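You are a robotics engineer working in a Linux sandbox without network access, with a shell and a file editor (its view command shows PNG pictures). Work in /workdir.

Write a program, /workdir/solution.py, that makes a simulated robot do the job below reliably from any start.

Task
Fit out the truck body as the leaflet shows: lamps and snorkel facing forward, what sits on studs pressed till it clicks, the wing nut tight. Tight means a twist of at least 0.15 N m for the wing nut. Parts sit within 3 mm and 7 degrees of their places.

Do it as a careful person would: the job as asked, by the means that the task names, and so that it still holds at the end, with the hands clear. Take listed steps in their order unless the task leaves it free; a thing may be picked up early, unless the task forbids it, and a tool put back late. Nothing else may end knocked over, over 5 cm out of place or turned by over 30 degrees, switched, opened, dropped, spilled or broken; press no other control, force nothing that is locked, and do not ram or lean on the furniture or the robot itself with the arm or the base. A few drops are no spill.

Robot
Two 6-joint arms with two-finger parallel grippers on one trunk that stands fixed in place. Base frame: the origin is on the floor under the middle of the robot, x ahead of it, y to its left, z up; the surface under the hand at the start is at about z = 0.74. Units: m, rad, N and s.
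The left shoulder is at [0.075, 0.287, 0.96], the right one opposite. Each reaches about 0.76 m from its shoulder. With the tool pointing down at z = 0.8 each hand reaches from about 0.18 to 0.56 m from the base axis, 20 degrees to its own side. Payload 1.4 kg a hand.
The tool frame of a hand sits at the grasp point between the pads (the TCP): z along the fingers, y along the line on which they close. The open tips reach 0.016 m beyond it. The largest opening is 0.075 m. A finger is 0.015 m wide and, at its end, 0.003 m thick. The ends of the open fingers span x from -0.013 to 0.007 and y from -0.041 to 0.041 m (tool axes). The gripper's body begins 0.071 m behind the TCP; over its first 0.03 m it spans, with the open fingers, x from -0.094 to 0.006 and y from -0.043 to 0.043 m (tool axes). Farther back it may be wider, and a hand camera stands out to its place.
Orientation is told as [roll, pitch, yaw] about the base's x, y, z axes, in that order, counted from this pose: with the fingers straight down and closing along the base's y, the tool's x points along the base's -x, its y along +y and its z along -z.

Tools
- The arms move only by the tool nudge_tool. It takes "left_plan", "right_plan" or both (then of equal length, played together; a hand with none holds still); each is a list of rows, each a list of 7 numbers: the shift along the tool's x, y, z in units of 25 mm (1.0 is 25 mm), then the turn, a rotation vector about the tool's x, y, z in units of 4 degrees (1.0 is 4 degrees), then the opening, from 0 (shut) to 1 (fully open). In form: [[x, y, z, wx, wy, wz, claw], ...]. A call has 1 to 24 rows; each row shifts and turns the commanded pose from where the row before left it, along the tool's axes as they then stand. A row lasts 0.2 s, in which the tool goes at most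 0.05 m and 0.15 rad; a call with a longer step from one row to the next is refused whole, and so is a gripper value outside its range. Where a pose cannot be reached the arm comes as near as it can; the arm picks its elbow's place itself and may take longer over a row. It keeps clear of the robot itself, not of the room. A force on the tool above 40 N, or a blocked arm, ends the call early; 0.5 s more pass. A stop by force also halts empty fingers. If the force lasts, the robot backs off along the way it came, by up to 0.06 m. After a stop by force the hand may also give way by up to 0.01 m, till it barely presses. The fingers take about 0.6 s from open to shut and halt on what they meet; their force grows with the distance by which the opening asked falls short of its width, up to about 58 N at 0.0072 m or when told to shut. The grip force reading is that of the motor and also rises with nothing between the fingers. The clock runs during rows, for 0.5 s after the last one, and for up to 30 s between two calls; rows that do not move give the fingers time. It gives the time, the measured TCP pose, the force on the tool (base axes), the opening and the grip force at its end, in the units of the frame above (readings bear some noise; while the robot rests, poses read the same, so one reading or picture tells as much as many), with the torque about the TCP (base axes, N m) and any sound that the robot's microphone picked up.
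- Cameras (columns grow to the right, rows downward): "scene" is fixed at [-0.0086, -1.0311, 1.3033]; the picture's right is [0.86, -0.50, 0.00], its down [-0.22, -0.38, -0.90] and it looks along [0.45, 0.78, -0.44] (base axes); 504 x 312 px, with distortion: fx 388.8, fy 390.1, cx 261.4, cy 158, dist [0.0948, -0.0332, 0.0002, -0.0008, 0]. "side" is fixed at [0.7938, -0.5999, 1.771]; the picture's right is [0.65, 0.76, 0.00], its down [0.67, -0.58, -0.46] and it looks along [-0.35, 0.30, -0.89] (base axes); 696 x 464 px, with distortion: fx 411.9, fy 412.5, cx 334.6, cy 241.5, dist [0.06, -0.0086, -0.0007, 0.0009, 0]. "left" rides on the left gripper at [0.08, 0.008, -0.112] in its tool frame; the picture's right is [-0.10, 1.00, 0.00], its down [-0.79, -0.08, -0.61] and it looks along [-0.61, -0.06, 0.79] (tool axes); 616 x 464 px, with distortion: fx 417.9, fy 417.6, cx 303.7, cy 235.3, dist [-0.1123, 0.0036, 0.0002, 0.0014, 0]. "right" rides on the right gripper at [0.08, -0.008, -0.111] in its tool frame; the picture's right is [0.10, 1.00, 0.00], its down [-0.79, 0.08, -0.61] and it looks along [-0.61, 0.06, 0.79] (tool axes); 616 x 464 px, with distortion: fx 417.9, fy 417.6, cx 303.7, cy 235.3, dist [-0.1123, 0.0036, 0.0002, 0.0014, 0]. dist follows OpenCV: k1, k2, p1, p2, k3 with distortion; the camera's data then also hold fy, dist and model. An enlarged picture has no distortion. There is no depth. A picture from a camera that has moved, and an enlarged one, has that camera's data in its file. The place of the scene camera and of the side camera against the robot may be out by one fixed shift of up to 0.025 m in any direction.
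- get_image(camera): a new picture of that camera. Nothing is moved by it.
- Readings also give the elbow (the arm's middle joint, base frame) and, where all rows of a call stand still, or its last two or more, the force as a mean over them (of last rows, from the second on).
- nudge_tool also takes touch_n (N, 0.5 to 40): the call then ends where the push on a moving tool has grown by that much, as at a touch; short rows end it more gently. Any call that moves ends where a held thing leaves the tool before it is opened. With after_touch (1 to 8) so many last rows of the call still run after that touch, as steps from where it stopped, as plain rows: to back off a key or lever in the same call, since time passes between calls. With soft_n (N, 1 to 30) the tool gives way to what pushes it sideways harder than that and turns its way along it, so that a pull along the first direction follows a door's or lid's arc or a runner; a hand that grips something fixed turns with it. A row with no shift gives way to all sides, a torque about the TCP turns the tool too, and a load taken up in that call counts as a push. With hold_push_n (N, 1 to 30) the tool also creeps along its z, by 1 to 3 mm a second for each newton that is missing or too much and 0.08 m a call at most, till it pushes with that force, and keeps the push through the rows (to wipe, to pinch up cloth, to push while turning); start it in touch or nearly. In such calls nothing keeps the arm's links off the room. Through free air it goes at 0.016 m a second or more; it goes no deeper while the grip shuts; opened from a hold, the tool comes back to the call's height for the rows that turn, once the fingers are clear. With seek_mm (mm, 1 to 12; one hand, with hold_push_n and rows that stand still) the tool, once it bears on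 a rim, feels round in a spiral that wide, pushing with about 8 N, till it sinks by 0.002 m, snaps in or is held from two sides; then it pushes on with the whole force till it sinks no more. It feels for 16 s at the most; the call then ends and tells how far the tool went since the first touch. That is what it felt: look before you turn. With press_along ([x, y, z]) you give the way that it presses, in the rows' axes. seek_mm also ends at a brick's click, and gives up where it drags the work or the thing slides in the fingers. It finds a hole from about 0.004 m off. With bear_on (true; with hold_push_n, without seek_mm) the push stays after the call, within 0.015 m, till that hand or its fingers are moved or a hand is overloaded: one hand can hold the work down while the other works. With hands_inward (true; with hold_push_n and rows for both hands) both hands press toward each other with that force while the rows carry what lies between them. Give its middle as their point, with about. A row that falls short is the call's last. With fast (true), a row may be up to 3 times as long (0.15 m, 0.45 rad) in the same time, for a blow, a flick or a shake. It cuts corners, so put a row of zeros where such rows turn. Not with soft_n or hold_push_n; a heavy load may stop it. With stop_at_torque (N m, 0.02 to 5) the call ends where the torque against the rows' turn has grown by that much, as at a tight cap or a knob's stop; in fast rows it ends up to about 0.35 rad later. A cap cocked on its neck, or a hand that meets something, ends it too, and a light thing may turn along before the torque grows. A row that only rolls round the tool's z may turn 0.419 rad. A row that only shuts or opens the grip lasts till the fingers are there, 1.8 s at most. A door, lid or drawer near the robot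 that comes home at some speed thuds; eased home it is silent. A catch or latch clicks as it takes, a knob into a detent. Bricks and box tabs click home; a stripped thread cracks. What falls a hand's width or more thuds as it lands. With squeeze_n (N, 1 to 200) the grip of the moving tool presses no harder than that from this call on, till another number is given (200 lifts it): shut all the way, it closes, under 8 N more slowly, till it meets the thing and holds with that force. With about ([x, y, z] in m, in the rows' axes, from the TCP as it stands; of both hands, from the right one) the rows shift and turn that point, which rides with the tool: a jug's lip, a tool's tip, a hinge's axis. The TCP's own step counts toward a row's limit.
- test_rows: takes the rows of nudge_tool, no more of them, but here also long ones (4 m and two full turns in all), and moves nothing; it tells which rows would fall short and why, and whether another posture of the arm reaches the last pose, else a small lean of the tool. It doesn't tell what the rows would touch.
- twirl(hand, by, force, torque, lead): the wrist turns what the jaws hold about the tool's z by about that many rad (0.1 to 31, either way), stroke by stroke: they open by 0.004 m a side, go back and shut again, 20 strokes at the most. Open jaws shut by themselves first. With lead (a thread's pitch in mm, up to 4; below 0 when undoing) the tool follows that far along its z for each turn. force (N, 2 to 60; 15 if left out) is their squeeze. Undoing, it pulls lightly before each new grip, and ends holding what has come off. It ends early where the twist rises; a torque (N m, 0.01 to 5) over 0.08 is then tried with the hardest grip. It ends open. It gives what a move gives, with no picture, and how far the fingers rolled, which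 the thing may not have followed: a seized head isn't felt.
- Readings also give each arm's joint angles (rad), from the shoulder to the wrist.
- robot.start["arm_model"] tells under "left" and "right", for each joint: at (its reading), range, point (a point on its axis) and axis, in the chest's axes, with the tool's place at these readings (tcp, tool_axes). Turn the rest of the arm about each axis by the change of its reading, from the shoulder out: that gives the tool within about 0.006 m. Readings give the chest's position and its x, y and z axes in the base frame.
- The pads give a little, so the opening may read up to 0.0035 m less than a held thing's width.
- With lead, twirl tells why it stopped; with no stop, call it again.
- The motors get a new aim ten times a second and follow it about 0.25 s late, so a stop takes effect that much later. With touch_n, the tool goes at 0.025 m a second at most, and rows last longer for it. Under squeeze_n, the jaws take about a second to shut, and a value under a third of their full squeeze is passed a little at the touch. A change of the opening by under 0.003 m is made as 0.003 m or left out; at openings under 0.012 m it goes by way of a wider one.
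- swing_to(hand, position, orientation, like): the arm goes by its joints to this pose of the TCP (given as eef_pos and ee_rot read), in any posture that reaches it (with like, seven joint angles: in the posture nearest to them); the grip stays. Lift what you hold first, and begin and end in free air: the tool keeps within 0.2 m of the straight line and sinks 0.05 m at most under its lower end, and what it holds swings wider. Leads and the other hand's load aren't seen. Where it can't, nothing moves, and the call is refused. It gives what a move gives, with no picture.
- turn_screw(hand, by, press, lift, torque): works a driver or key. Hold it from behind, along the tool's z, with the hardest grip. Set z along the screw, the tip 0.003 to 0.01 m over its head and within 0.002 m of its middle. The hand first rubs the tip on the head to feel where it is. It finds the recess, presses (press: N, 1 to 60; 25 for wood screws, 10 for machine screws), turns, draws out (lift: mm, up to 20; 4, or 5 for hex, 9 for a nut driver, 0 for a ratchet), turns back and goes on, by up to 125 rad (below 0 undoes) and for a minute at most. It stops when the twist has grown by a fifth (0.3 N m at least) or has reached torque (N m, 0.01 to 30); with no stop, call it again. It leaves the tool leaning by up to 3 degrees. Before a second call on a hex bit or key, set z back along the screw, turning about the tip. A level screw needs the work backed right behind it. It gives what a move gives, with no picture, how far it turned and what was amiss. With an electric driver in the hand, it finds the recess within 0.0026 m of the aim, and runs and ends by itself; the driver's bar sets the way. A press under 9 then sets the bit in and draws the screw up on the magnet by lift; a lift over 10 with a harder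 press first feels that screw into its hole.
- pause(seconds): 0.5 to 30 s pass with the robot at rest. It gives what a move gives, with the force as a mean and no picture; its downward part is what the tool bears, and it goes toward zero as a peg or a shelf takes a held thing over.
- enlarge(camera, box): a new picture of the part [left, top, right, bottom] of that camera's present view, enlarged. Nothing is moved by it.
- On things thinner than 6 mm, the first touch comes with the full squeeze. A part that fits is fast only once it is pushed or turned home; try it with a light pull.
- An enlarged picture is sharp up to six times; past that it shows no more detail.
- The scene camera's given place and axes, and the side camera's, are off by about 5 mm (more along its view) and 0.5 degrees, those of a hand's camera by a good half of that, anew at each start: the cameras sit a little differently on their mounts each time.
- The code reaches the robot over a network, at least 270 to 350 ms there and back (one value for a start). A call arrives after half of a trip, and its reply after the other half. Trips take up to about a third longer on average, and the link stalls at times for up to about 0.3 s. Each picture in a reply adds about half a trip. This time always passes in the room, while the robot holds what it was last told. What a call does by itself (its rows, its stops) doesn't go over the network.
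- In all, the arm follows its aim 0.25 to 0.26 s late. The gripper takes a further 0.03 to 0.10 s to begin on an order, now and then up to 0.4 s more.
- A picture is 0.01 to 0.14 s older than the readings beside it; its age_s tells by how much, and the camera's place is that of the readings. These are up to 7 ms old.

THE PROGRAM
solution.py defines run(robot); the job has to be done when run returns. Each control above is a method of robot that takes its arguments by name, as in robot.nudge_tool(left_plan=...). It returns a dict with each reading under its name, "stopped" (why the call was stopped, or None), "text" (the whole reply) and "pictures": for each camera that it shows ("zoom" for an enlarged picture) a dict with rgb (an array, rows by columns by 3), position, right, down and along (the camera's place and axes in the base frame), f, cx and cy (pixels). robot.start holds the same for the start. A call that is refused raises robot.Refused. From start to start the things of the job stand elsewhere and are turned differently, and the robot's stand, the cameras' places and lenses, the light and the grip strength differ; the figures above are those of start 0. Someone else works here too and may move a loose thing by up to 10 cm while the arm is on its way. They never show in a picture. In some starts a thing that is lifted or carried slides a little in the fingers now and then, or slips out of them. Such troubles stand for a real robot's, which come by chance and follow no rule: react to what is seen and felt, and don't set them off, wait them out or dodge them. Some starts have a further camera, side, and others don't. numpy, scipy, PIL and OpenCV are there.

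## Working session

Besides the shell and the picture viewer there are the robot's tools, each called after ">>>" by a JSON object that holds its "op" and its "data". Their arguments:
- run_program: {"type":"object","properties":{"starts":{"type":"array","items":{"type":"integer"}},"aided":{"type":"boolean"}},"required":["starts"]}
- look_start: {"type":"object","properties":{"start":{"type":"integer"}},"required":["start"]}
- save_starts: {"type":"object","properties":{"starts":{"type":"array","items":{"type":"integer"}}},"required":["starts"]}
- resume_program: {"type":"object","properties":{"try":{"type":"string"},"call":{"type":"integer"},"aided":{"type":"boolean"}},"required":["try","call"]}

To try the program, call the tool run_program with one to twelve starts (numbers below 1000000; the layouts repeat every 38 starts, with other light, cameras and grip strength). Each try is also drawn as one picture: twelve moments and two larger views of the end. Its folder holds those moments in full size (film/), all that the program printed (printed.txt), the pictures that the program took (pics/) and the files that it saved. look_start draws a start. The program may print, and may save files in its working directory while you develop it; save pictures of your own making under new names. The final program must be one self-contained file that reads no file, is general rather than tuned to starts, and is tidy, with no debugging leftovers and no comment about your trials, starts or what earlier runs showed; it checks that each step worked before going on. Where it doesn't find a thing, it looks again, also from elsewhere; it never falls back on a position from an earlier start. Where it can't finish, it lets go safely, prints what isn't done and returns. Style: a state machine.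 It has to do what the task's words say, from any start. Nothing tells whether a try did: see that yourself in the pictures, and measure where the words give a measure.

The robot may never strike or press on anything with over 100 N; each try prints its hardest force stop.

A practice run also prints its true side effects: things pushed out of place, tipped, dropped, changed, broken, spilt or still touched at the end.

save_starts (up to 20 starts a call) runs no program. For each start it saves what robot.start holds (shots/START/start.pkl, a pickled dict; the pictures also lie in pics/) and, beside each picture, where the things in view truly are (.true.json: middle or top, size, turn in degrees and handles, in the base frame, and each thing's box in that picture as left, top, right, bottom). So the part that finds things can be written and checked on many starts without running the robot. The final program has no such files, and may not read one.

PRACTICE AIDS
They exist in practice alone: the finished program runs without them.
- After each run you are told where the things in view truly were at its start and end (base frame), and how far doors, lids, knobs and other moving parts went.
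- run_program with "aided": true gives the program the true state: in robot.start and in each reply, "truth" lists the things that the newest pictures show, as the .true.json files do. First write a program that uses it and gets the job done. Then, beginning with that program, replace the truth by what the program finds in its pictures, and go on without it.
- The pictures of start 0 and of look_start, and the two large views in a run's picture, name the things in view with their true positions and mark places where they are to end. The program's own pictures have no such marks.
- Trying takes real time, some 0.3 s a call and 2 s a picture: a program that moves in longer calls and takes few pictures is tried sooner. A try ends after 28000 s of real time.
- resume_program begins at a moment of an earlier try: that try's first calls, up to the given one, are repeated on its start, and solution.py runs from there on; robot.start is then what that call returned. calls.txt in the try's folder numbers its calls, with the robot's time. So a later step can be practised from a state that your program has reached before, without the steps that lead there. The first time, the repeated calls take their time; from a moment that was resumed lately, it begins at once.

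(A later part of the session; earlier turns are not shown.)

```bash
cd /workdir && sed -n 252,312p src/j_hands.py; cat src/i_plan.py
```

```text
        rest, each = arm.q + arm.leads(arm.q, np.eye(6)[1]), self.driver.offsets(arm, -Z, point)
        forces = np.linspace(0, 1.35 * PRESS, 60)
        leads = norm(forward(arm.hand, rest + forces[:, None] * each)[:, :3, 3] - arm.read[:3, 3], axis=1)
        most, clicks = np.interp(LONGEST_LEAD, leads, forces), self.driver.clicks
        for forces in ((0.25, 0.5, 0.7, 0.85, 1, 1), (1.1, 1.2, 1.35, 1.35)):
            going = self.driver.play(arm, [rest + min(share * PRESS, most) * each for share in forces])
            log('  press', min(forces[-1] * PRESS, most), 'F', arm.force, 'clicks', self.driver.clicks - clicks)  # dev
            if self.driver.clicks > clicks or not going or most <= PRESS:
                break
        self.driver.play(arm, np.linspace(arm.aim, rest, 5)[1:])
        self.ease(arm)
        return self.driver.clicks > clicks

    def sink(self, arm, base, seat):
        """Lowers a thing that has found its holder or post to the bottom."""
        thing = arm.held
        for enough in (2, 3, 4, 5):
            height = (inv(base.pose @ seat) @ thing.pose)[2, 3]
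            log('  sink', height / MM)  # dev
            if height < enough * MM:
                return True
            if height > 6 * MM:
                self.driver.glide(arm, shift(-(height - 3 * MM) * Z) @ arm.pose, pace=0.006, free=False)
            self.land(arm, thing.foot, min(height, 4 * MM))
        return False

    def enter(self, arm, base, seat, attempt):
        """Sets the held thing on its studs, or in its holder, once. False if it stayed on top or went beside them."""
        thing, entry = arm.held, arm.held.kind.entry * MM

        def height():
            return (thing.foot - thing.kind.feet(base.pose @ seat).mean(0))[2]
        self.hover(arm, base, seat, (0, 1, 2, 0, 3, -1)[attempt % 6] * MM)
        self.land(arm, thing.foot, height() - entry)
        log('  landed', step_of(inv(base.pose @ seat) @ thing.pose) * UNITS, 'F', arm.force)  # dev
        centre = thing.kind.feet(base.pose @ seat).mean(0)
        sunk = height() < entry - 3.2 * MM or self.feel(arm, centre, (2.5 + 0.3 * attempt) * MM) or height() < entry - 2.4 * MM
        return sunk and norm((thing.foot - centre)[:2]) < 5 * MM

    def seated(self, arm, base, seat):
        """Whether the camera shows the held thing some way down on its studs."""
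        self.world.doubt(arm.held, spread_of(1, 2))
        self.study(arm)
        beside, above, tilt = arm.held.misfit(base.pose @ seat)
        log('  seated?', beside / MM, above / MM, tilt / DEG)  # dev
        return beside < 4 * MM and above < (arm.held.kind.entry - 2.2) * MM and tilt < 8 * DEG

    def withdraw(self, arm, base, seat):
        rise = (arm.held.kind.entry + 7) * MM - (inv(base.pose @ seat) @ arm.held.pose)[2, 3]
        self.ease(arm)
        self.driver.glide(arm, shift(max(rise, 5 * MM) * Z) @ arm.pose, free=False)
        self.world.doubt(arm.held, spread_of(0.3, 0.7))
        self.study(arm)

    def poke(self, arm, thing, tool):
        """Presses a thing that sits on its studs home with the shut fingertips."""
        def goal(height):
            return shift(height * Z) @ thing.pose @ tool
        log('POKE', thing.name, arm.hand, 'lean', lean(goal(0)) / DEG)  # dev
        self.driver.grip(arm, 0)
        self.go(arm, goal(0.03), goal(0.02))


# ---------------------------------------------------------------- choosing hands, grasps and ways round

BACK_OFF = 0.04
GAZE = np.array([-0.61, 0, 0.79])  # of a hand's camera, in the tool's axes
ARMS_LENGTH = 0.57  # how far from its shoulder a hand works on the table with ease
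REGRASP = 1.5  # what it costs to put a thing down and take it anew
BULKY = {'leaflet': 999, 'rack': 4, 'pallet': 1.5, 'tyre': 1.5, 'bull bar': 1.5}  # and to put some things aside
AWKWARD = {'board': 2, 'snorkel': 0.5, 'cooler': 0.5, 'nut': 0.3}  # how much the hardest steps count in placing the truck
WINGS = Pinch((0, 0, 0), Y, 36, ())  # the fingers' way round the nut's wings
ROUND_THE_NUT = Grasps(Grasp(WINGS, pose(rot_y(tilt * DEG) @ DOWN, 5.5 * MM * Z) @ shift(-0.016 * Z), abs(tilt) / 12) for tilt in (0, 6, -6, 12, -12))


@dataclasses.dataclass
class Move:
    """A thing, as turned by one of its twins, is taken to a place: on its base, or on the table if there is none."""
    thing: Thing
    twin: np.ndarray
    arm: Arm
    grasp: Grasp
    place: np.ndarray
    base: Thing = None
    origin: np.ndarray = None  # where on the table it came from


def lean(tools):
    return np.arccos(np.clip(-tools[..., 2, 2], -1, 1))


def heading_of(place):
    return np.arctan2(place[1, 0], place[0, 0])


def slide(start, end, pitch):
    """Poses about so far apart that lead from one pose on the table to another."""
    step = np.r_[end[:3, 3] - start[:3, 3], vector_of(end[:3, :3] @ start[:3, :3].T)]
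    count = 1 + int((norm(step[:3]) + 0.2 * norm(step[3:])) / pitch)
    return displaced(start, np.arange(1, count + 1)[:, None] / count * step)


def lies_on(thing, pallet):
    return clearance(placed(shift(-0.008 * Z) @ thing.pose, thing.solid.balls), [(pallet.solid, pallet.pose)], 0) < 0.004 and thing.middle[2] > PALLET_Z


def on_post(nut, truck):
    beside, above, tilt = nut.misfit(truck.pose @ seats_of(JOB[-1])[0])
    return nut.parent is truck and beside < 5 * MM and above < 11 * MM and tilt < 15 * DEG


def cheapest(options, costs):
    """The option with the least sum of costs. Each option's costs are worked out one by one, and only as long as it may win."""
    pending = [costs(option) for option in options]
    totals = np.array([next(terms) for terms in pending], float)
    while (term := next(pending[totals.argmin()], None)) is not None:
        totals[totals.argmin()] += term
    return options[totals.argmin()]


def strain(arm, tools, rise, fine, force):
    """What it costs an arm to work at each of some tool poses: infinite where it cannot get there, back off and rise."""
    costs = np.full(len(tools), np.inf)
    rough, margins = backward(arm.hand, tools)
    near = np.flatnonzero(margins > -0.25)
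    if len(near):
        at = displaced(tools[near], -arm.errors @ arm.effects(rough[near])[1])
        postures, margins = backward(arm.hand, np.stack([at, at @ shift(-0.025 * Z), shift(rise * Z) @ at], 1))
        margins = (margins + (0, 0.03, 0.03)).min(1)
        good = (margins > 0.06) & (np.abs(postures - postures[:, :1]).max((1, 2)) < 0.6)
        costs[near] = np.where(good, np.clip(1.3 - margins / 0.2, 0, None), np.inf)
        shy = np.minimum(shyness(at[good]), shyness(at[good] @ shift(-BACK_OFF * Z)) + 0.002)
        costs[near[good]] += np.where(shy > 0, np.clip(1.5 - shy / 0.01, 0, None), np.inf)
        elbow = np.maximum(postures[:, 0, 2] - BEND, 0.1)  # a stretched arm is unsteady
        costs[near] += np.where(elbow > 0.4, (0.62 / elbow) ** 3, np.inf) if fine else (0.35 / elbow) ** 2
        if fine:  # and a wrist far from over the work gives way to a push
            points, axes, _ = chain(arm.hand, postures[:, 0])
            ways = np.cross(axes, at[:, None, :3, 3] - points)
            strongest = LONGEST_LEAD / norm((ways * ways[..., 2:] / STIFFNESS[:, None]).sum(1), axis=1)
            costs[near] += np.clip((np.abs(ways[:, 3:5, 2]).max(1) - 0.13) / 0.04, 0, None) + np.clip((force - strongest) / 4, 0, 2.5)
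            costs[near] += np.clip((0.6 + at[:, 2, :3] @ GAZE) / 0.25, 0, 1.2)  # a camera that looks level shows little of the truck
    return costs + (lean(tools) / ((38 if fine else 70) * DEG)) ** 2


def tightness(spaces, places, obstacles):
    """What it costs to squeeze the hand in between other things."""
    room = clearance(placed(places, spaces), obstacles, TABLE_Z + 0.2 * MM, 0.003)
    return np.where(room > 0.6 * MM, 1 - room / 0.003, np.inf)


class Planner:
    def __init__(self, world):
        self.world, self.arms, self.random = world, list(world.arms.values()), np.random.default_rng(0)
        self.shunned = []   # arms and tool poses at which something went wrong
        self.reserved = []  # solids and poses where nothing may be put down
        self.refused = []   # and those at which that went wrong
        self.stubborn = collections.Counter()  # how often each thing could not be put aside

    def costs(self, grasps, places, obstacles, entry=None, force=0):
        """For each arm, pose and grasp, what it costs to take or leave a thing; with an entry, on studs that high, pushing with a force."""
        tools = (places[:, None] @ grasps.tools).reshape(-1, 4, 4)
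        lowest = np.array([(grasps.sweeps @ np.float32([*place[2, :3], -1])).min(1) + place[2, 3] for place in places]).ravel()
        costs, which = np.full((len(self.arms), len(tools)), np.inf), np.flatnonzero((lean(tools) < 75 * DEG) & (lowest > TABLE_Z))
        for row, arm in zip(costs, self.arms):
            row[which] = strain(arm, tools[which], 0.015 + (entry or 0) * MM, entry is not None, force)
        which = np.flatnonzero(np.isfinite(costs).any(0))
        if len(which):
            costs[:, which] += tightness(grasps.sweeps[which % len(grasps)], places[which // len(grasps)], obstacles)
        for row, arm in zip(costs, self.arms):
            which = np.flatnonzero(np.isfinite(row))
            if len(which):
                row[which[clearance(link_balls(arm.hand, backward(arm.hand, tools[which])[0]), obstacles[:-1]) < 0.012]] = np.inf
        for arm, tool in self.shunned:
            costs[self.arms.index(arm)] += 1.5 * np.exp(-(((tools - tool) / (0.6, 0.6, 0.6, 0.03)) ** 2).sum((1, 2)))
        lopsided = np.array([grasp.pinch.lopsided and entry is not None for grasp in grasps])
        return costs.reshape(len(self.arms), len(places), len(grasps)) + 3 * REGRASP * lopsided

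    def efforts(self, *task):
        """For each arm and grasp, the least of these costs, and at which pose that is."""
        costs = self.costs(*task)
        return costs.min(1), costs.argmin(1)

    def strokes(self, seat, obstacles):
        """The cost of the easiest stroke that turns the nut on, its arm, the tool's pose at its start, and its angle."""
        places, lengths = seat @ spins(24)[::-1], np.arange(7, 13)
        costs = self.costs(ROUND_THE_NUT, places, obstacles, 0) + ROUND_THE_NUT.costs
        costs = np.array([np.max([np.roll(costs, -k, 1) for k in range(length + 1)], 0) + (12 - length) / 4 for length in lengths])
        length, arm, start, grasp = np.unravel_index(costs.argmin(), costs.shape)
        return costs.min(), self.arms[arm], places[start] @ ROUND_THE_NUT.tools[grasp], lengths[length] * 15 * DEG

    def rough_grasps(self, thing):
        def feasible(tools):
            low = placed(tools, hand_balls(0.02)[::3]) @ (0, 0, 1, -1)
            return (low.min(1) > max(thing.bottom - 7 * MM, TABLE_Z - 3 * MM)) & (np.max([backward(hand, tools)[1] for hand in HANDS], 0) > -0.1)
        return thing.kind.rough_grasps(thing.pose, feasible, self.random)

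    def scattered(self, solid, lies, farthest=ARMS_LENGTH, both=False):
        """Poses of a solid all over the table, so far from a shoulder at most, or from both."""
        axes, low, high = self.world.table()
        spots = carry(axes, np.c_[self.random.uniform(low, high, (12000, 2)), np.zeros(12000)])
        reach = np.sort(from_shoulders(spots))
        spots = spots[(reach[:, 0] > 0.17) & (reach[:, int(both)] < farthest)]
        return resting(solid, turns(2, self.random.uniform(0, 2 * np.pi, len(spots))) @ np.array(lies)[self.random.integers(len(lies), size=len(spots))], spots)

    def around(self, solid, places):
        """Poses of a solid on the table that are close to some others."""
        places = np.array(places)[self.random.integers(len(places), size=400)]
        spots = places[:, :3, :3] @ solid.middle + places[:, :3, 3] + self.random.normal(0, 0.035, (len(places), 3))
        return resting(solid, turns(2, self.random.normal(0, 0.3, len(places))) @ places[:, :3, :3], spots)

    def free(self, kind, places, obstacles, count):
        """So many of some poses at which a kind of thing lies free on the table, each with what it costs if narrow, near the edge or unsteady."""
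        found = []
        for some in np.array_split(places, 1 + len(places) // 400):
            balls = placed(some, kind.solid.balls[:60])
            room, brink = clearance(balls, obstacles + self.reserved + self.refused, 0, 0.035), self.world.inland(balls[..., :3]).min(1) + 0.3 * kind.solid.radius
            good = (brink > 0.025) & (room > 0.014)
            found += zip(some[good], (1 - room / 0.035 + (4 - brink / 0.016).clip(0) + 8 * bool(kind.rolls) * (some[:, 2, 2] < 0.5))[good])
            if len(found) >= count:
                break
        return found[:count]

    def route(self, things, final, direct=True):
        """The first move of the easiest way for one of some like things to a goal that costs each arm and grasp so much.

        The move has no place if it goes straight there."""
        kind, holding = things[0].kind, things[0].kind.grasps.costs
        takings, twins = map(np.array, zip(*[self.efforts(kind.grasps, thing.pose @ kind.twins, self.world.obstacles(thing), None if thing.parent is None else kind.entry)
                                             for thing in things]))
        leavings, places, further = [final], [None], np.zeros(1)
        totals = (takings + holding + final)[None] + (0 if direct else np.inf)
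        obstacles, lies = self.world.obstacles(*things[:len(things) == 1]), kind.leavings
        for turn in range(10):
            if totals.min() < (REGRASP + final.min() + 1 if turn % 3 or turn < 6 else np.inf) or not np.isfinite(final.min() + (turn > 1 and takings.min())):
                break
            best = [places[k] for k in np.argsort(totals.min((1, 2, 3))[1:])[:5] + 1 if np.isfinite(totals[k].min())]
            lies = lies + [settled(kind, thing.pose)[:3, :3] for thing in things] * (turn == 5)
            tries = self.around(kind.solid, best) if best and turn % 3 else self.scattered(kind.solid, lies, ARMS_LENGTH + 0.012 * turn, direct and turn % 2)
            for place, narrow in self.free(kind, tries, obstacles, 30 if best and turn else 60):
                leavings.append(self.efforts(kind.grasps, place[None], obstacles + self.reserved[-1:])[0] + narrow / 4)
                places.append(place)
            stack = np.array(leavings)
            hops = [((leaving + holding)[np.isfinite(leaving)] + stack[:, np.isfinite(leaving)]).min(1, initial=np.inf) for leaving in leavings]
            further = dijkstra(np.array(hops) + REGRASP, indices=0)
            totals = takings + holding + (stack + further[:, None, None])[:, None]
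            totals[0] += 0 if direct else np.inf
        where, which, arm, grasp = np.unravel_index(totals.argmin(), totals.shape)
        log('PLAN', things[0].name, 'direct', totals[0].min(), 'best', totals.min(), 'further', further[where], 'take', takings.min(), 'final', final.min(), len(places))  # dev
        if np.isfinite(totals.min()):
            return Move(things[which], kind.twins[twins[which, arm, grasp]], self.arms[arm], kind.grasps[grasp], places[where])
        stuck = [thing for thing, taking in zip(things, takings) if not np.isfinite(taking + np.array(leavings)[1:]).any()]
        if not stuck or not np.isfinite(final.min()):
            raise Trouble(f'no way to move the {things[0].name} was found')
        return self.rescue(stuck[self.random.integers(len(stuck))], holding + (np.array(leavings) + further[:, None, None]).min(0).clip(None, 12))

    def rescue(self, thing, onward):
        """A move that takes a thing, by any hold, to just over where it can be taken properly, by a grasp that costs little from there on."""
        grasps, obstacles = Grasps(self.rough_grasps(thing) + thing.kind.grasps), self.world.obstacles(thing)
        taking = self.efforts(grasps, thing.pose[None], obstacles)[0] + grasps.costs
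        if not np.isfinite(taking.min()):
            raise Trouble(f'no hold on the {thing.name} was found')
        best = taking.min(0).argsort()[:24]
        grasps, least, move = Grasps([grasps[k] for k in best]), np.inf, None
        tries = self.scattered(thing.solid, [settled(thing.kind, thing.pose)[:3, :3]], ARMS_LENGTH + 0.03)
        for count, (place, narrow) in enumerate(self.free(thing.kind, tries, obstacles, 600)):
            costs = taking[:, best] + self.efforts(grasps, shift(8 * MM * Z) @ place[None], obstacles)[0] + narrow
            if costs.min() < least:
                costs += (self.efforts(thing.kind.grasps, place @ thing.kind.twins, obstacles + self.reserved[-1:])[0] + onward).min() - onward.min()
            if costs.min() < least:
                least, (arm, grasp) = costs.min(), np.unravel_index(costs.argmin(), costs.shape)
                move = Move(thing, np.eye(4), self.arms[arm], grasps[grasp], place)
            if move and count > 150:
                break
        log('PLAN rescue', thing.name, taking.min(), least)  # dev
        if not move:
            raise Trouble(f'no free place for the {thing.name} was found')
        return move

    def bring(self, things, goals, base=None):
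        """The next move that takes one of some like things to one of some poses on a base, or on the table."""
        kind, riders = things[0].kind, [thing for thing in things if thing.parent is not None or base is None]
        final, goal = self.efforts(kind.grasps, goals if base is None else base.pose @ goals, self.world.obstacles(*riders), base and kind.entry, kind.push)
        move = self.route(riders or things, final)
        if move.place is None:
            move.place, move.base = goals[goal[self.arms.index(move.arm), kind.grasps.index(move.grasp)]], base
        return move

    def homeward(self, thing):
        """The next move that takes a thing back to about where it stood."""
        steps = np.array(list(itertools.product((0, -0.02, 0.02), (0, -0.02, 0.02), [0], [0], [0], (0, -0.33, 0.33))))
        places = displaced(thing.home, steps[np.abs(steps).sum(1).argsort()])
        room = clearance(placed(places, thing.solid.balls), self.world.obstacles(thing), 0, 0.01)
        return self.bring([thing], (places[room > room.max() - 0.003][:, None] @ thing.kind.twins).reshape(-1, 4, 4))

    def aside(self, thing, berth):
        """A move that takes a thing off the reserved part of the table, to where it is handy later on."""
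        steps = [step for step in JOB if step.name == thing.name]
        ends = berth @ seats_on_truck(steps[0]) if steps else thing.home[None]
        around = [(KINDS['truck'].solid, berth)] * len(steps[:1]) + [STAND]
        return self.route([thing], self.efforts(thing.kind.grasps, ends, around, thing.kind.entry)[0].clip(None, 3), False)

    # -------- the truck's place

    def lane(self, truck, berth):
        """The space that the truck crosses on its way to a pose."""
        return [(KINDS['berth'].solid, place) for place in slide(truck.pose, berth, 0.03)]

    def in_lane(self, truck, berth):
        """The loose things that the truck would come close to: what lies on another first, then the biggest."""
        lane, loose = self.lane(truck, berth), [thing for thing in self.world.things if thing.parent is None and thing is not truck]
        found = [thing for thing in loose if clearance(placed(thing.pose, thing.solid.balls), lane, 0) < (0.002 if thing.name == 'leaflet' else 0.012)]
        above = [thing for thing in loose if any(one.name == 'pallet' and lies_on(thing, one) for one in found)]
        return above + sorted([thing for thing in found if thing not in above], key=lambda thing: -thing.solid.radius)

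    def load(self, truck, place):
        """The truck and what is on it, were it at another pose."""
        return [(thing.solid, place @ inv(truck.pose) @ thing.pose) for thing in self.world.things if thing.rides_on(truck)]

    def eases(self, truck):
        """For each loose part, a function that tells what it costs to take it beside some solids in the truck's stead."""
        def ease(thing, rough, solids):
            obstacles = solids + self.world.obstacles(thing, truck)
            least = self.efforts(thing.kind.grasps, thing.pose @ thing.kind.twins, obstacles)[0].min()
            if np.isfinite(least) or not rough():
                return least
            return REGRASP + (self.efforts(rough(), thing.pose[None], obstacles)[0] + rough().costs).min()
        return {thing: functools.partial(ease, thing, functools.cache(functools.partial(self.rough_grasps, thing)))
                for thing in self.world.things if thing.parent is None and any(step.name == thing.name for step in JOB)}

    def reach(self, step, place, urgency):
        """What a step costs with the truck at a pose; more for an arm to which the parts must be passed."""
        kind, obstacles = KINDS[step.name], built(place, JOB[:JOB.index(step)]) + [STAND]
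        if step.name == 'nut':
            return self.strokes(place @ seats_of(step)[0], obstacles)[0]
        loose = np.reshape([thing.middle for thing in self.world.named(step.name) if thing.parent is None], (-1, 3))
        passing = REGRASP * urgency ** 2 * (from_shoulders(loose) > ARMS_LENGTH).any(0)
        return (self.efforts(kind.grasps, place @ seats_on_truck(step), obstacles, kind.entry, kind.push)[0].min(1) + passing).min()

    def berth(self, truck, steps, urgency):
        """A pose for the truck, and the things to be moved first since they are in its way or would be hemmed in there.

        The pose frees parts that cannot be taken now, or else suits the next of some steps and the hardest ones."""
        def costs(place):
            yield -REGRASP if place is here else 3 * gap(here, place)[0] + \
                sum(BULKY.get(thing.name, 0.5) + 3 * self.stubborn[thing] ** 2 for thing in self.in_lane(truck, place))
            yield from (weight * min(self.reach(step, place, urgency if step is steps[0] else 1), 8) for step, weight in weights.items() if weight)
            yield from (weight * min(eases[thing](self.load(truck, place)), 60) for thing, weight in wedged.items() if weight)
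        here, heading, eases = truck.pose, heading_of(truck.pose), self.eases(truck)
        weights = {step: AWKWARD.get(step.name, 0) for step in steps}
        weights[steps[0]] = urgency * max(weights[steps[0]], 1)
        now = {thing: ease(self.load(truck, here)) for thing, ease in eases.items()}
        wedged = {thing: (urgency - 1) * (thing.name == steps[0].name) if np.isfinite(now[thing]) else 1 for thing in eases}
        turned = rot_z(np.sign(heading) * np.clip(abs(heading), 85 * DEG, 95 * DEG))
        berth = cheapest([here] + [pose(turned, (x, y, TABLE_Z)) for x in np.arange(0.38, 0.49, 0.02) for y in np.arange(-0.24, 0.25, 0.04)], costs)
        berth = berth if apart(here, berth, 0.02, 6 * DEG) else here
        blockers = [] if berth is here else self.in_lane(truck, berth)
        hemmed = [thing for thing, ease in eases.items() if thing not in blockers and self.stubborn[thing] < 2 and
                  ease(self.load(truck, berth) if thing.name == 'rack' else built(berth, JOB)) > now[thing] + 2 * REGRASP]
        return berth, blockers + hemmed

    def tow(self, truck, berth):
        """A move that slides the truck to a pose, or as far toward it as one hold allows."""
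        grasps, places = truck.kind.grasps, np.array(slide(truck.pose, berth, 0.03))
        costs = [self.efforts(grasps, place[None], self.load(truck, place) + [STAND])[0] for place in places]
        costs = np.maximum.accumulate(np.maximum(costs, self.efforts(grasps, truck.pose[None], self.world.obstacles())[0]))
        hand = hand_balls(0.02)
        room = clearance(placed(truck.pose @ grasps.tools, hand[hand[:, 2] < -0.012]), self.load(truck, truck.pose), 0, 0.012)
        costs += grasps.costs + (lean(grasps.tools) / (30 * DEG)) ** 4 + (0.012 - room) / 0.004
        costs[:-1] += 3 + np.arange(len(places) - 1)[::-1, None, None] / 10
        log('PLAN tow', costs.min((1, 2)))  # dev
        if not np.isfinite(costs.min()):
            raise Trouble('no hold on the truck was found')
        far, arm, grasp = np.unravel_index(costs.argmin(), costs.shape)
        return Move(truck, np.eye(4), self.arms[arm], grasps[grasp], places[far])

    def way_out(self, move):
        """A place on the table for what a hand holds, as it now lies in the fingers."""
        thing, grasps = move.thing, Grasps([Grasp(move.grasp.pinch, inv(move.thing.local))])
        obstacles = self.world.obstacles(thing)
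        free = self.free(thing.kind, self.scattered(thing.solid, thing.kind.leavings), obstacles, 200)
        costs = np.array([narrow + self.efforts(grasps, place[None], obstacles)[0][self.arms.index(move.arm), 0] for place, narrow in free])
        if np.isfinite(costs.min(initial=np.inf)):
            return free[costs.argmin()][0]
        if move.origin is None:
            raise Trouble(f'no free place for the {thing.name} was found')
        return move.origin

    def poke(self, thing):
        """The arm, and its tool's pose on a thing, with which to press it home."""
        pokes = thing.kind.pokes
        costs = self.efforts(pokes, thing.pose[None], self.world.obstacles(), 0, thing.kind.push + 4)[0] + lean(pokes.tools) / (25 * DEG)
        if not np.isfinite(costs.min()):
            raise Trouble(f'the {thing.name} cannot be pressed')
        arm, which = np.unravel_index(costs.argmin(), costs.shape)
        return self.arms[arm], pokes.tools[which]
```

```bash
cd /workdir && cat src/e_parts.py; cat dev/g.sh dev/ed.py
```

```text
# ---------------------------------------------------------------- the parts: how each can be held, and where it belongs

@dataclasses.dataclass(eq=False)
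class Pinch:
    """Where the fingers can close on a thing (mm, in its own axes)."""
    point: tuple
    axis: np.ndarray
    width: float
    depths: tuple   # how far the fingertips may reach past the point
    cost: float = 0.0
    arc: float = 180     # by how many degrees the hand may be turned about the axis
    skims: bool = False  # the fingertips have to slide on the table
    lopsided: bool = False  # it is hard to fit the thing by this hold


@dataclasses.dataclass(eq=False)
class Grasp:
    pinch: Pinch
    tool: np.ndarray
    cost: float = 0.0
    rough: bool = False  # the pads do not lie flat on the thing, which may turn between them

    @property
    def width(self):
        return self.pinch.width * MM


class Grasps(list):
    """Grasps with their poses, the spaces they need and their costs as arrays."""

    def __init__(self, grasps):
        super().__init__(grasps)
        self.tools = np.array([grasp.tool for grasp in self]).reshape(-1, 4, 4)
        self.costs, self.widths = np.array([grasp.cost for grasp in self]), np.array([grasp.width for grasp in self])

    def sweeps(self):
        return sweeps(self.tools, self.widths + 6 * MM)

    def where(self, good):
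        return Grasps(itertools.compress(self, good))


def spins(count):
    return poses(turns(2, np.arange(count) * 2 * np.pi / count), np.zeros(3))


UPRIGHT = np.eye(3)


@dataclasses.dataclass(eq=False)
class Kind:
    """What is known of a kind of thing beforehand. Lengths are in mm, in the thing's own axes."""
    pieces: object
    pinches: tuple = ()
    folds: int = 1            # it is the same again after this part of a turn about its z
    pegs: tuple = ((0, 0),)   # where studs, or the walls of a holder, first meet it
    entry: float = 6          # how high over its seat they do so
    crown: tuple = None       # where a fingertip can press it home, if it clicks
    push: float = 0           # and with how many newtons
    rests: tuple = (UPRIGHT,)  # how it usually lies on the table
    wobble: float = 0.3       # and by how many degrees it may lean from that
    topples: float = 0        # from how many degrees about its y it falls back upright when let go
    rolls: tuple = ()         # how it lies once it has rolled, if it does not stay on its side
    ends: tuple = ()          # more points at which it can be got hold of

    def solid(self):
        return Solid(self.pieces())

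    def feet(self, place):
        """Where its pegs are at a pose."""
        return carry(place, MM * np.array([(x, y, 0) for x, y in self.pegs]))

    def twins(self):
        return spins(self.folds)

    def lies(self):
        """Every way in which it can come to rest, also after a fall."""
        found, corners = [*self.rests, *self.rolls], self.solid.corners - self.solid.balls[:, :3].mean(0)
        ups = -ConvexHull(corners).equations[:, :3]
        tipped = turns(2, np.arange(8) * np.pi / 4) @ rot_x(10 * DEG) @ Z
        for up in ups[(ups @ corners.T).min(1).argsort()[::-1]]:
            lie = rot_of(unit(np.cross(up, Z) + 1e-9 * X) * np.arccos(np.clip(up[2], -1, 1)))
            steady = (tipped @ lie @ corners.T).min(1).max() < (corners @ up).min() + 0.1 * MM
            if steady and (self.twins[:, :3, :3] @ up @ np.array(found)[:, 2].T).max() < np.cos(25 * DEG):
                found.append(lie)
        return found

    @property
    def leavings(self):
        """The ways in which it may be put down."""
        tilts = [rot_y(share * self.topples * DEG) for share in (-1, -0.5, 0.5, 1) if self.topples]
        return [*self.rests, *tilts]

    def grasps(self):
        """Every way to hold the thing that keeps the hand off the rest of it."""
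        found = []
        for pinch in self.pinches:
            start = unit(np.cross(pinch.axis, X if abs(pinch.axis[0]) < 0.01 else Z if abs(pinch.axis[2]) < 0.01 else Y))
            for angle, side, depth in itertools.product(np.arange(-pinch.arc, pinch.arc, 7.5) * DEG, SIDES, pinch.depths):
                along, across = rot_of(pinch.axis * angle) @ start, side * pinch.axis
                tool = pose(np.c_[np.cross(across, along), across, along], MM * (pinch.point + along * (depth - 16)))
                found.append(Grasp(pinch, tool, pinch.cost + 1 - depth / max(pinch.depths)))
        return self.fitting(found)

    def fitting(self, grasps):
        grasps, itself = Grasps(grasps), [(self.solid, np.eye(4))]
        grasps = grasps.where(clearance(sweeps(grasps.tools, grasps.widths + 5 * MM, 0), itself, -1, MM) > 0.3 * MM)
        faces = grasps.tools[:, None] @ poses(np.eye(3), np.outer(grasps.widths / 2 + MM, SIDES)[..., None] * Y)
        return grasps.where(clearance(placed(faces, FINGER_FACE), itself, -1, MM).min(1) > 0.2 * MM)

    def rough_grasps(self, place, feasible, random):
        """Ways to get hold of the thing at a pose from any side, among the tool poses that pass a test; if few do, also close to those."""
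        ways = np.radians(list(itertools.product(range(0, 360, 15), (0, 12, -12, 24, -24), range(-56, 57, 8))))
        rotations = place[:3, :3].T @ turns(2, ways[:, 0]) @ turns(0, ways[:, 1]) @ turns(1, ways[:, 2]) @ DOWN
        points = np.unique(np.vstack([carry(twin, [pinch.point for pinch in self.pinches] + list(self.ends)) for twin in self.twins]).round(), axis=0)
        tools = np.array([poses(rotations, MM * (point + rotations[..., 2] * (depth - 16))) for point in points for depth in (6, 2)]).reshape(-1, 4, 4)
        tools = tools[feasible(place @ tools)]
        if 0 < len(tools) < 1000:
            others = displaced(random.choice(tools, 4000), random.normal(0, np.repeat((1.5 * MM, 5 * DEG), 3), (4000, 6)))
            tools = np.vstack([tools, others[feasible(place @ others)]])
        across = np.arange(-34, 35)
        pad = MM * np.float32([(x, y, z, 0) for y in across for x in (-5, 0, 5) for z in (6, 11, 15)])
        free = clearance(placed(tools, pad).reshape(-1, len(across), 9, 4), [(self.solid, np.eye(4))], -1, MM) > 0
        found = []
        for tool, low, high in zip(tools, np.where(free & (across <= 0), across, -99).max(1), np.where(free & (across >= 0), across, 99).min(1)):
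            if 4 < high - low < 64:
                point = carry(tool, MM * np.array([0, (low + high) / 2, 12]))
                pinch, slant = Pinch(point / MM, tool[:3, 1], high - low - 1, ()), abs(place[2, :3] @ tool[:3, 1])
                found.append(Grasp(pinch, tool @ shift(MM * Y * (low + high) / 2), 2 * slant + norm(point - self.solid.middle) / 0.05, True))
        return self.fitting(found)

    def pokes(self):
        """Ways to set the shut fingertips on its crown."""
        shut = Pinch(self.crown, Y, -6, ())
        leans = [rot_z(way) @ rot_y(tilt) @ rot_z(-way) for tilt in np.arange(0, 41, 10) * DEG for way in np.arange(8 if tilt else 1) * np.pi / 4]
        tools = (poses(np.array(leans), MM * np.array(self.crown))[:, None] @ spins(8) @ pose(DOWN, (0, 0, 0.016))).reshape(-1, 4, 4)
        return Grasps(Grasp(shut, shift(Z * ((self.crown[2] + 1.5) * MM - placed(tool, FINGER_BALLS)[:, 2].min())) @ tool) for tool in tools)


def can_kind(paint):
    pinches = Pinch((0, 0, 31), Y, 33.5, (8, 5)), Pinch((0, 0, 33), X, 15.4, (8, 5)), Pinch((0, 0, 20), Y, 33.5, (5, 2), 0.7)
    return Kind(lambda: can(paint), pinches, 2, ((0, 17), (0, -17)), 14)


def round_pinches(point, axis, about, angles, width, depths, cost=0.0):
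    """Pinches on something round, whose axes are turned about it by some degrees."""
    return [Pinch(point, rot_of(about * angle * DEG) @ axis, width, depths, cost + abs(angle) / 60) for angle in angles]


ROLL = 18 * DEG  # by which the nut rolls till a wing touches the table
KINDS = {
    'leaflet': Kind(leaflet, wobble=0.03), 'stand': Kind(stand), 'berth': Kind(lambda: [(slab(486, 194, 0, 150), 'tan', 'none')]),
    'truck': Kind(truck, [Pinch((x, side * 92.4, 80), Y, 5, (13, 10, 7), (-x - 100) / 50) for x in (-105, -125, -145) for side in SIDES] +
                  [Pinch((-228.9, y, 80), X, 5, (13, 10), 4) for y in (-60, 0, 60)], wobble=0.03),
    'pallet': Kind(pallet, [Pinch((side * 16, 0, 9), X, 7, (3.5, 2)) for side in SIDES], 2),
    'rack': Kind(rack, [pinch for x in (-25, 0, 22) for side in SIDES for pinch in
                        round_pinches((x, side * 76.8, 29.3), Y, X, (0, 25, -25, 45, -45), 5.6, (12, 7), abs(x) / 40)],
                 pegs=((31.6, 48), (31.6, -48), (-52.7, 58), (-52.7, -58)), crown=(-10, 0, 11.3), push=24),
    'lamp': Kind(lamp, round_pinches((2.5, 0, 18.6), Y, X, (0, 15, -15, 30, -30), 20, (7, 5, 3)) +
                 [Pinch((0, 0, 18.6), X, 14, (7, 4), 0.2), Pinch((2, 0, 14.3), Z, 28.6, (6, 3), 1)],
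                 crown=(3, 0, 28.6), push=17, rests=(rot_y(-90 * DEG), UPRIGHT)),
    'board': Kind(board, [Pinch((0, 0, 5), Y, 28, (4, 3))], 2, ((29, 0), (-29, 0)), crown=(0, 0, 7.6), push=24, ends=((25, 0, 5), (43, 0, 4))),
    'case': Kind(case, [Pinch((0, 0, 21), Y, 36, (10, 6)), Pinch((0, 0, 21), X, 57, (10, 6))], 2, ((16, 0), (-16, 0)), crown=(0, 0, 28), push=24),
    'snorkel': Kind(snorkel, [Pinch((0, 0, z), rot_z(a * DEG) @ X, 11.4, (7, 4, 2), cost) for z, cost in ((22, 0), (42, 0.2)) for a in (0, 45, 90, 135)] +
                    [Pinch((0, 0, 63), Y, 10.4, (10, 6), 0.2)], crown=(2, 0, 70.2), push=24, rests=(rot_x(93 * DEG), rot_x(-93 * DEG), UPRIGHT), wobble=1, ends=((0, 0, 6),)),
    'winch': Kind(winch, [Pinch((0, 0, 18), Y, 46, (9, 5, 3)), Pinch((0, 0, 17), X, 19.7, (7, 5), 0.3), Pinch((0, 0, 13), Z, 26, (7, 4), 0.7)],
                  2, ((0, 14), (0, -14)), crown=(0, 0, 26), push=24, rests=(rot_y(93 * DEG), UPRIGHT), wobble=1, topples=18),
    'bull bar': Kind(bull_bar, round_pinches((0, 0, 72.1), X, Y, (20, -20), 8, (10, 6)) +
                     [Pinch((0, 0, 72.1), X, 8, (10, 6), 1.3), Pinch((0, 0, 40.5), Z, 5, (5, 3), 0.5)] +
                     [Pinch((0, side * 62, z), Y, 8, (6, 4, 2), 1, lopsided=True) for side in SIDES for z in (19, 27, 48)],
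                     2, ((0, 62), (0, -62)), crown=(0, 0, 76.1), push=24, rests=(rot_y(96 * DEG), UPRIGHT)),
    'water can': can_kind('blue'), 'fuel can': can_kind('red'),
    'cooler': Kind(cooler, [Pinch((0, 0, 28), Y, 50.5, (10, 6)), Pinch((0, 0, 28), X, 35, (10, 6))], 2, ((0, 14), (0, -14)), crown=(0, 0, 36.3), push=24),
    'extinguisher': Kind(extinguisher, [Pinch((0, 0, 28), Y, 13.6, (8, 5, 2))], 12, entry=14),
    'tyre': Kind(tyre, [Pinch((0, 0, 28), Y, 16, (6, 4))], 12, entry=42, ends=((35, 0, 27),)),
    'nut': Kind(wing_nut, [Pinch((0, 0, 13), Y, 31.6, (6, 4, 3, 1.5), 0.3), Pinch((0, 0, 6), X, 13.6, (3.5, 2))] +
                [Pinch((-3, 0, 13), rot_z(side * ROLL / 2) @ Y, 31.6, (4, 3, 2, 1), 0.7, 37.5, True) for side in SIDES],
                2, entry=9, rests=(rot_y(90 * DEG), UPRIGHT), wobble=5, topples=26, rolls=[rot_y(90 * DEG) @ rot_z(side * ROLL) for side in SIDES], ends=((0, 0, 6),)),
}

STAND = (KINDS['stand'].solid, np.eye(4))
Step = collections.namedtuple('Step', 'name base at')  # a kind, what it goes on, and where (mm)

JOB = [Step('rack', 'truck', (-7.9, 0, 148.1)),
       *[Step('lamp', 'rack', (59.4, y, 11.3)) for y in (57, 19, -19, -57)],
       *[Step('board', 'rack', (-10.5, y, 11.3)) for y in (47, -47)],
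       Step('case', 'rack', (-10.4, 0, 11.3)), Step('snorkel', 'truck', (96.4, -79.9, 85.8)),
       Step('winch', 'truck', (226.9, 0, 34.5)), Step('bull bar', 'truck', (226.9, 0, 34.5)),
       Step('water can', 'truck', (-186.3, -52, 62.3)), Step('fuel can', 'truck', (-208.3, -52, 62.3)),
       Step('cooler', 'truck', (-112.7, -50, 62.3)), Step('extinguisher', 'truck', (-157.4, -51.9, 62.3)),
       Step('tyre', 'truck', (-156.6, 38.1, 62.3)), Step('nut', 'truck', (-156.6, 38.1, 95.3))]


def seats_of(step):
    """The poses on its base at which a step's part is in its place."""
    return shift(np.multiply(step.at, MM)) @ (spins(12) if step.name == 'nut' else KINDS[step.name].twins)


def seats_on_truck(step):
    return (seats_of(JOB[0]) if step.base == 'rack' else np.eye(4)) @ seats_of(step)


def built(place, steps):
    """The solids and poses of a truck at a pose that has the parts of some steps on it."""
    return [(KINDS['truck'].solid, place)] + [(KINDS[step.name].solid, place @ seats_on_truck(step)[0]) for step in steps]
#!/bin/bash
# g.sh run [pattern]: the main events of a run
grep -nE "${2:-TROUBLE|PLAN|TAKE|FIT|ENTERED|LEFT|POKE|PUT|!!|keep|press|Error}" /workdir/runs/$1*/log.txt | sed 's/^.*log.txt://; s/; the commanded.*//' | cut -c1-${3:-175}
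def sub(f,a,b,n=1):
    import glob
    f=glob.glob('/workdir/src/'+f+'*')[0] if len(f)==1 else f
    s=open(f).read(); assert s.count(a)>=1,(f,a); open(f,'w').write(s.replace(a,b) if n==0 else s.replace(a,b,n))
```

```bash
cd /workdir && for s in 87 88 102 110 112 61 62 66; do echo == $s; dev/g.sh 057_start$s 'TROUBLE' 150; tail -1 runs/057_start$s/log.txt | cut -c1-100; done
```

```text
== 87
190: 131.6 TROUBLE fetch the cooler is not where it was
508: 600.6 TROUBLE tow the right arm was stopped
1139:1364.9 TROUBLE fetch the fingers missed the board
1156:1395.9 TROUBLE fetch the board is not where it was
1250:1459.2 TROUBLE choose no hold on the board was found
1254:1459.2 TROUBLE choose no hold on the board was found
1258:1459.2 TROUBLE choose no hold on the board was found
1262:1459.2 TROUBLE choose no hold on the board was found
1266:1459.2 TROUBLE choose no hold on the board was found
1270:1459.2 TROUBLE choose no hold on the board was found
1274:1459.2 TROUBLE choose no hold on the board was found
1708:2104.2 TROUBLE put_down the bull bar is not where it was
1990:2337.2 TROUBLE fetch the board is not where it was
2262:2545.0 TROUBLE choose no bull bar was found
2693.6 == keep 1197 9  wall 2105 cpu 545 span [-0.20 -0.90 0.42 0.40]
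== 88
1072:1181.4 TROUBLE fetch the snorkel is not where it was
1256:1470.1 TROUBLE fetch the right arm does not get where it should
1810:2168.3 TROUBLE fit the fuel can did not go into its place
2080:2542.6 TROUBLE fit the fuel can did not go into its place
2767:3645.0 TROUBLE screw the left arm does not get where it should
2814:3708.0 TROUBLE screw the left arm does not get where it should
3984.3 == keep 1912 17  wall 2671 cpu 316 span [-0.20 -0.79 0.42 0.49]
== 102
1300:1498.3 TROUBLE fetch the right arm does not get where it should
2932.6 == keep 1330 17  wall 2091 cpu 275 span [-0.20 -0.80 0.41 0.49]
== 110
2106:2371.2 TROUBLE fit the bull bar did not go into its place
2373:2691.9 TROUBLE fetch the cooler is not where it was
2643:2973.4 TROUBLE put_down the left arm cannot reach that far
2989:3592.6 TROUBLE tow the right arm was stopped
3009:3616.9 TROUBLE tow the right arm was stopped
3026:3636.8 TROUBLE tow the right arm was stopped
3066:3677.2 TROUBLE tow the right arm does not get where it should
3087:3705.5 TROUBLE tow the right arm was stopped
3109:3729.5 TROUBLE tow the right arm was stopped
3129:3752.8 TROUBLE tow the right arm was stopped
3150:3775.2 TROUBLE tow the right arm was stopped
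3171:3800.2 TROUBLE tow the right arm was stopped
3189:3821.1 TROUBLE tow the right arm was stopped
3826.2 == keep 1832 17  wall 2432 cpu 305 span [-0.10 -0.63 0.52 0.65]
== 112
3164.4 == keep 1528 17  wall 2186 cpu 284 span [-0.25 -0.69 0.37 0.60]
== 61
648: 597.2 TROUBLE fetch the lamp is not where it was
1405:1461.1 TROUBLE fit the lamp did not go into its place
1895:1988.7 TROUBLE fetch the fingers missed the snorkel
1965:2085.7 TROUBLE fetch the right arm does not get where it should
3662.1 == keep 1744 17  wall 2376 cpu 328 span [-0.11 -0.80 0.52 0.50]
== 62
392: 349.1 TROUBLE fetch the snorkel is not where it was
694: 691.1 TROUBLE fetch the right arm cannot reach there
699: 691.1 TROUBLE fetch the right arm cannot reach there
915:1019.9 TROUBLE tow the right arm was stopped
3655.8 == keep 1703 17  wall 2379 cpu 339 span [-0.15 -0.79 0.47 0.51]
== 66
208: 154.9 TROUBLE fetch the right arm does not get where it should
1234:1392.3 TROUBLE fetch the lamp is not where it was
1915:2106.8 TROUBLE fetch the right arm does not get where it should
2703:3103.8 TROUBLE fit the left arm does not get where it should
3915.5 == keep 1887 17  wall 2537 cpu 355 span [-0.15 -0.75 0.45 0.55]
```

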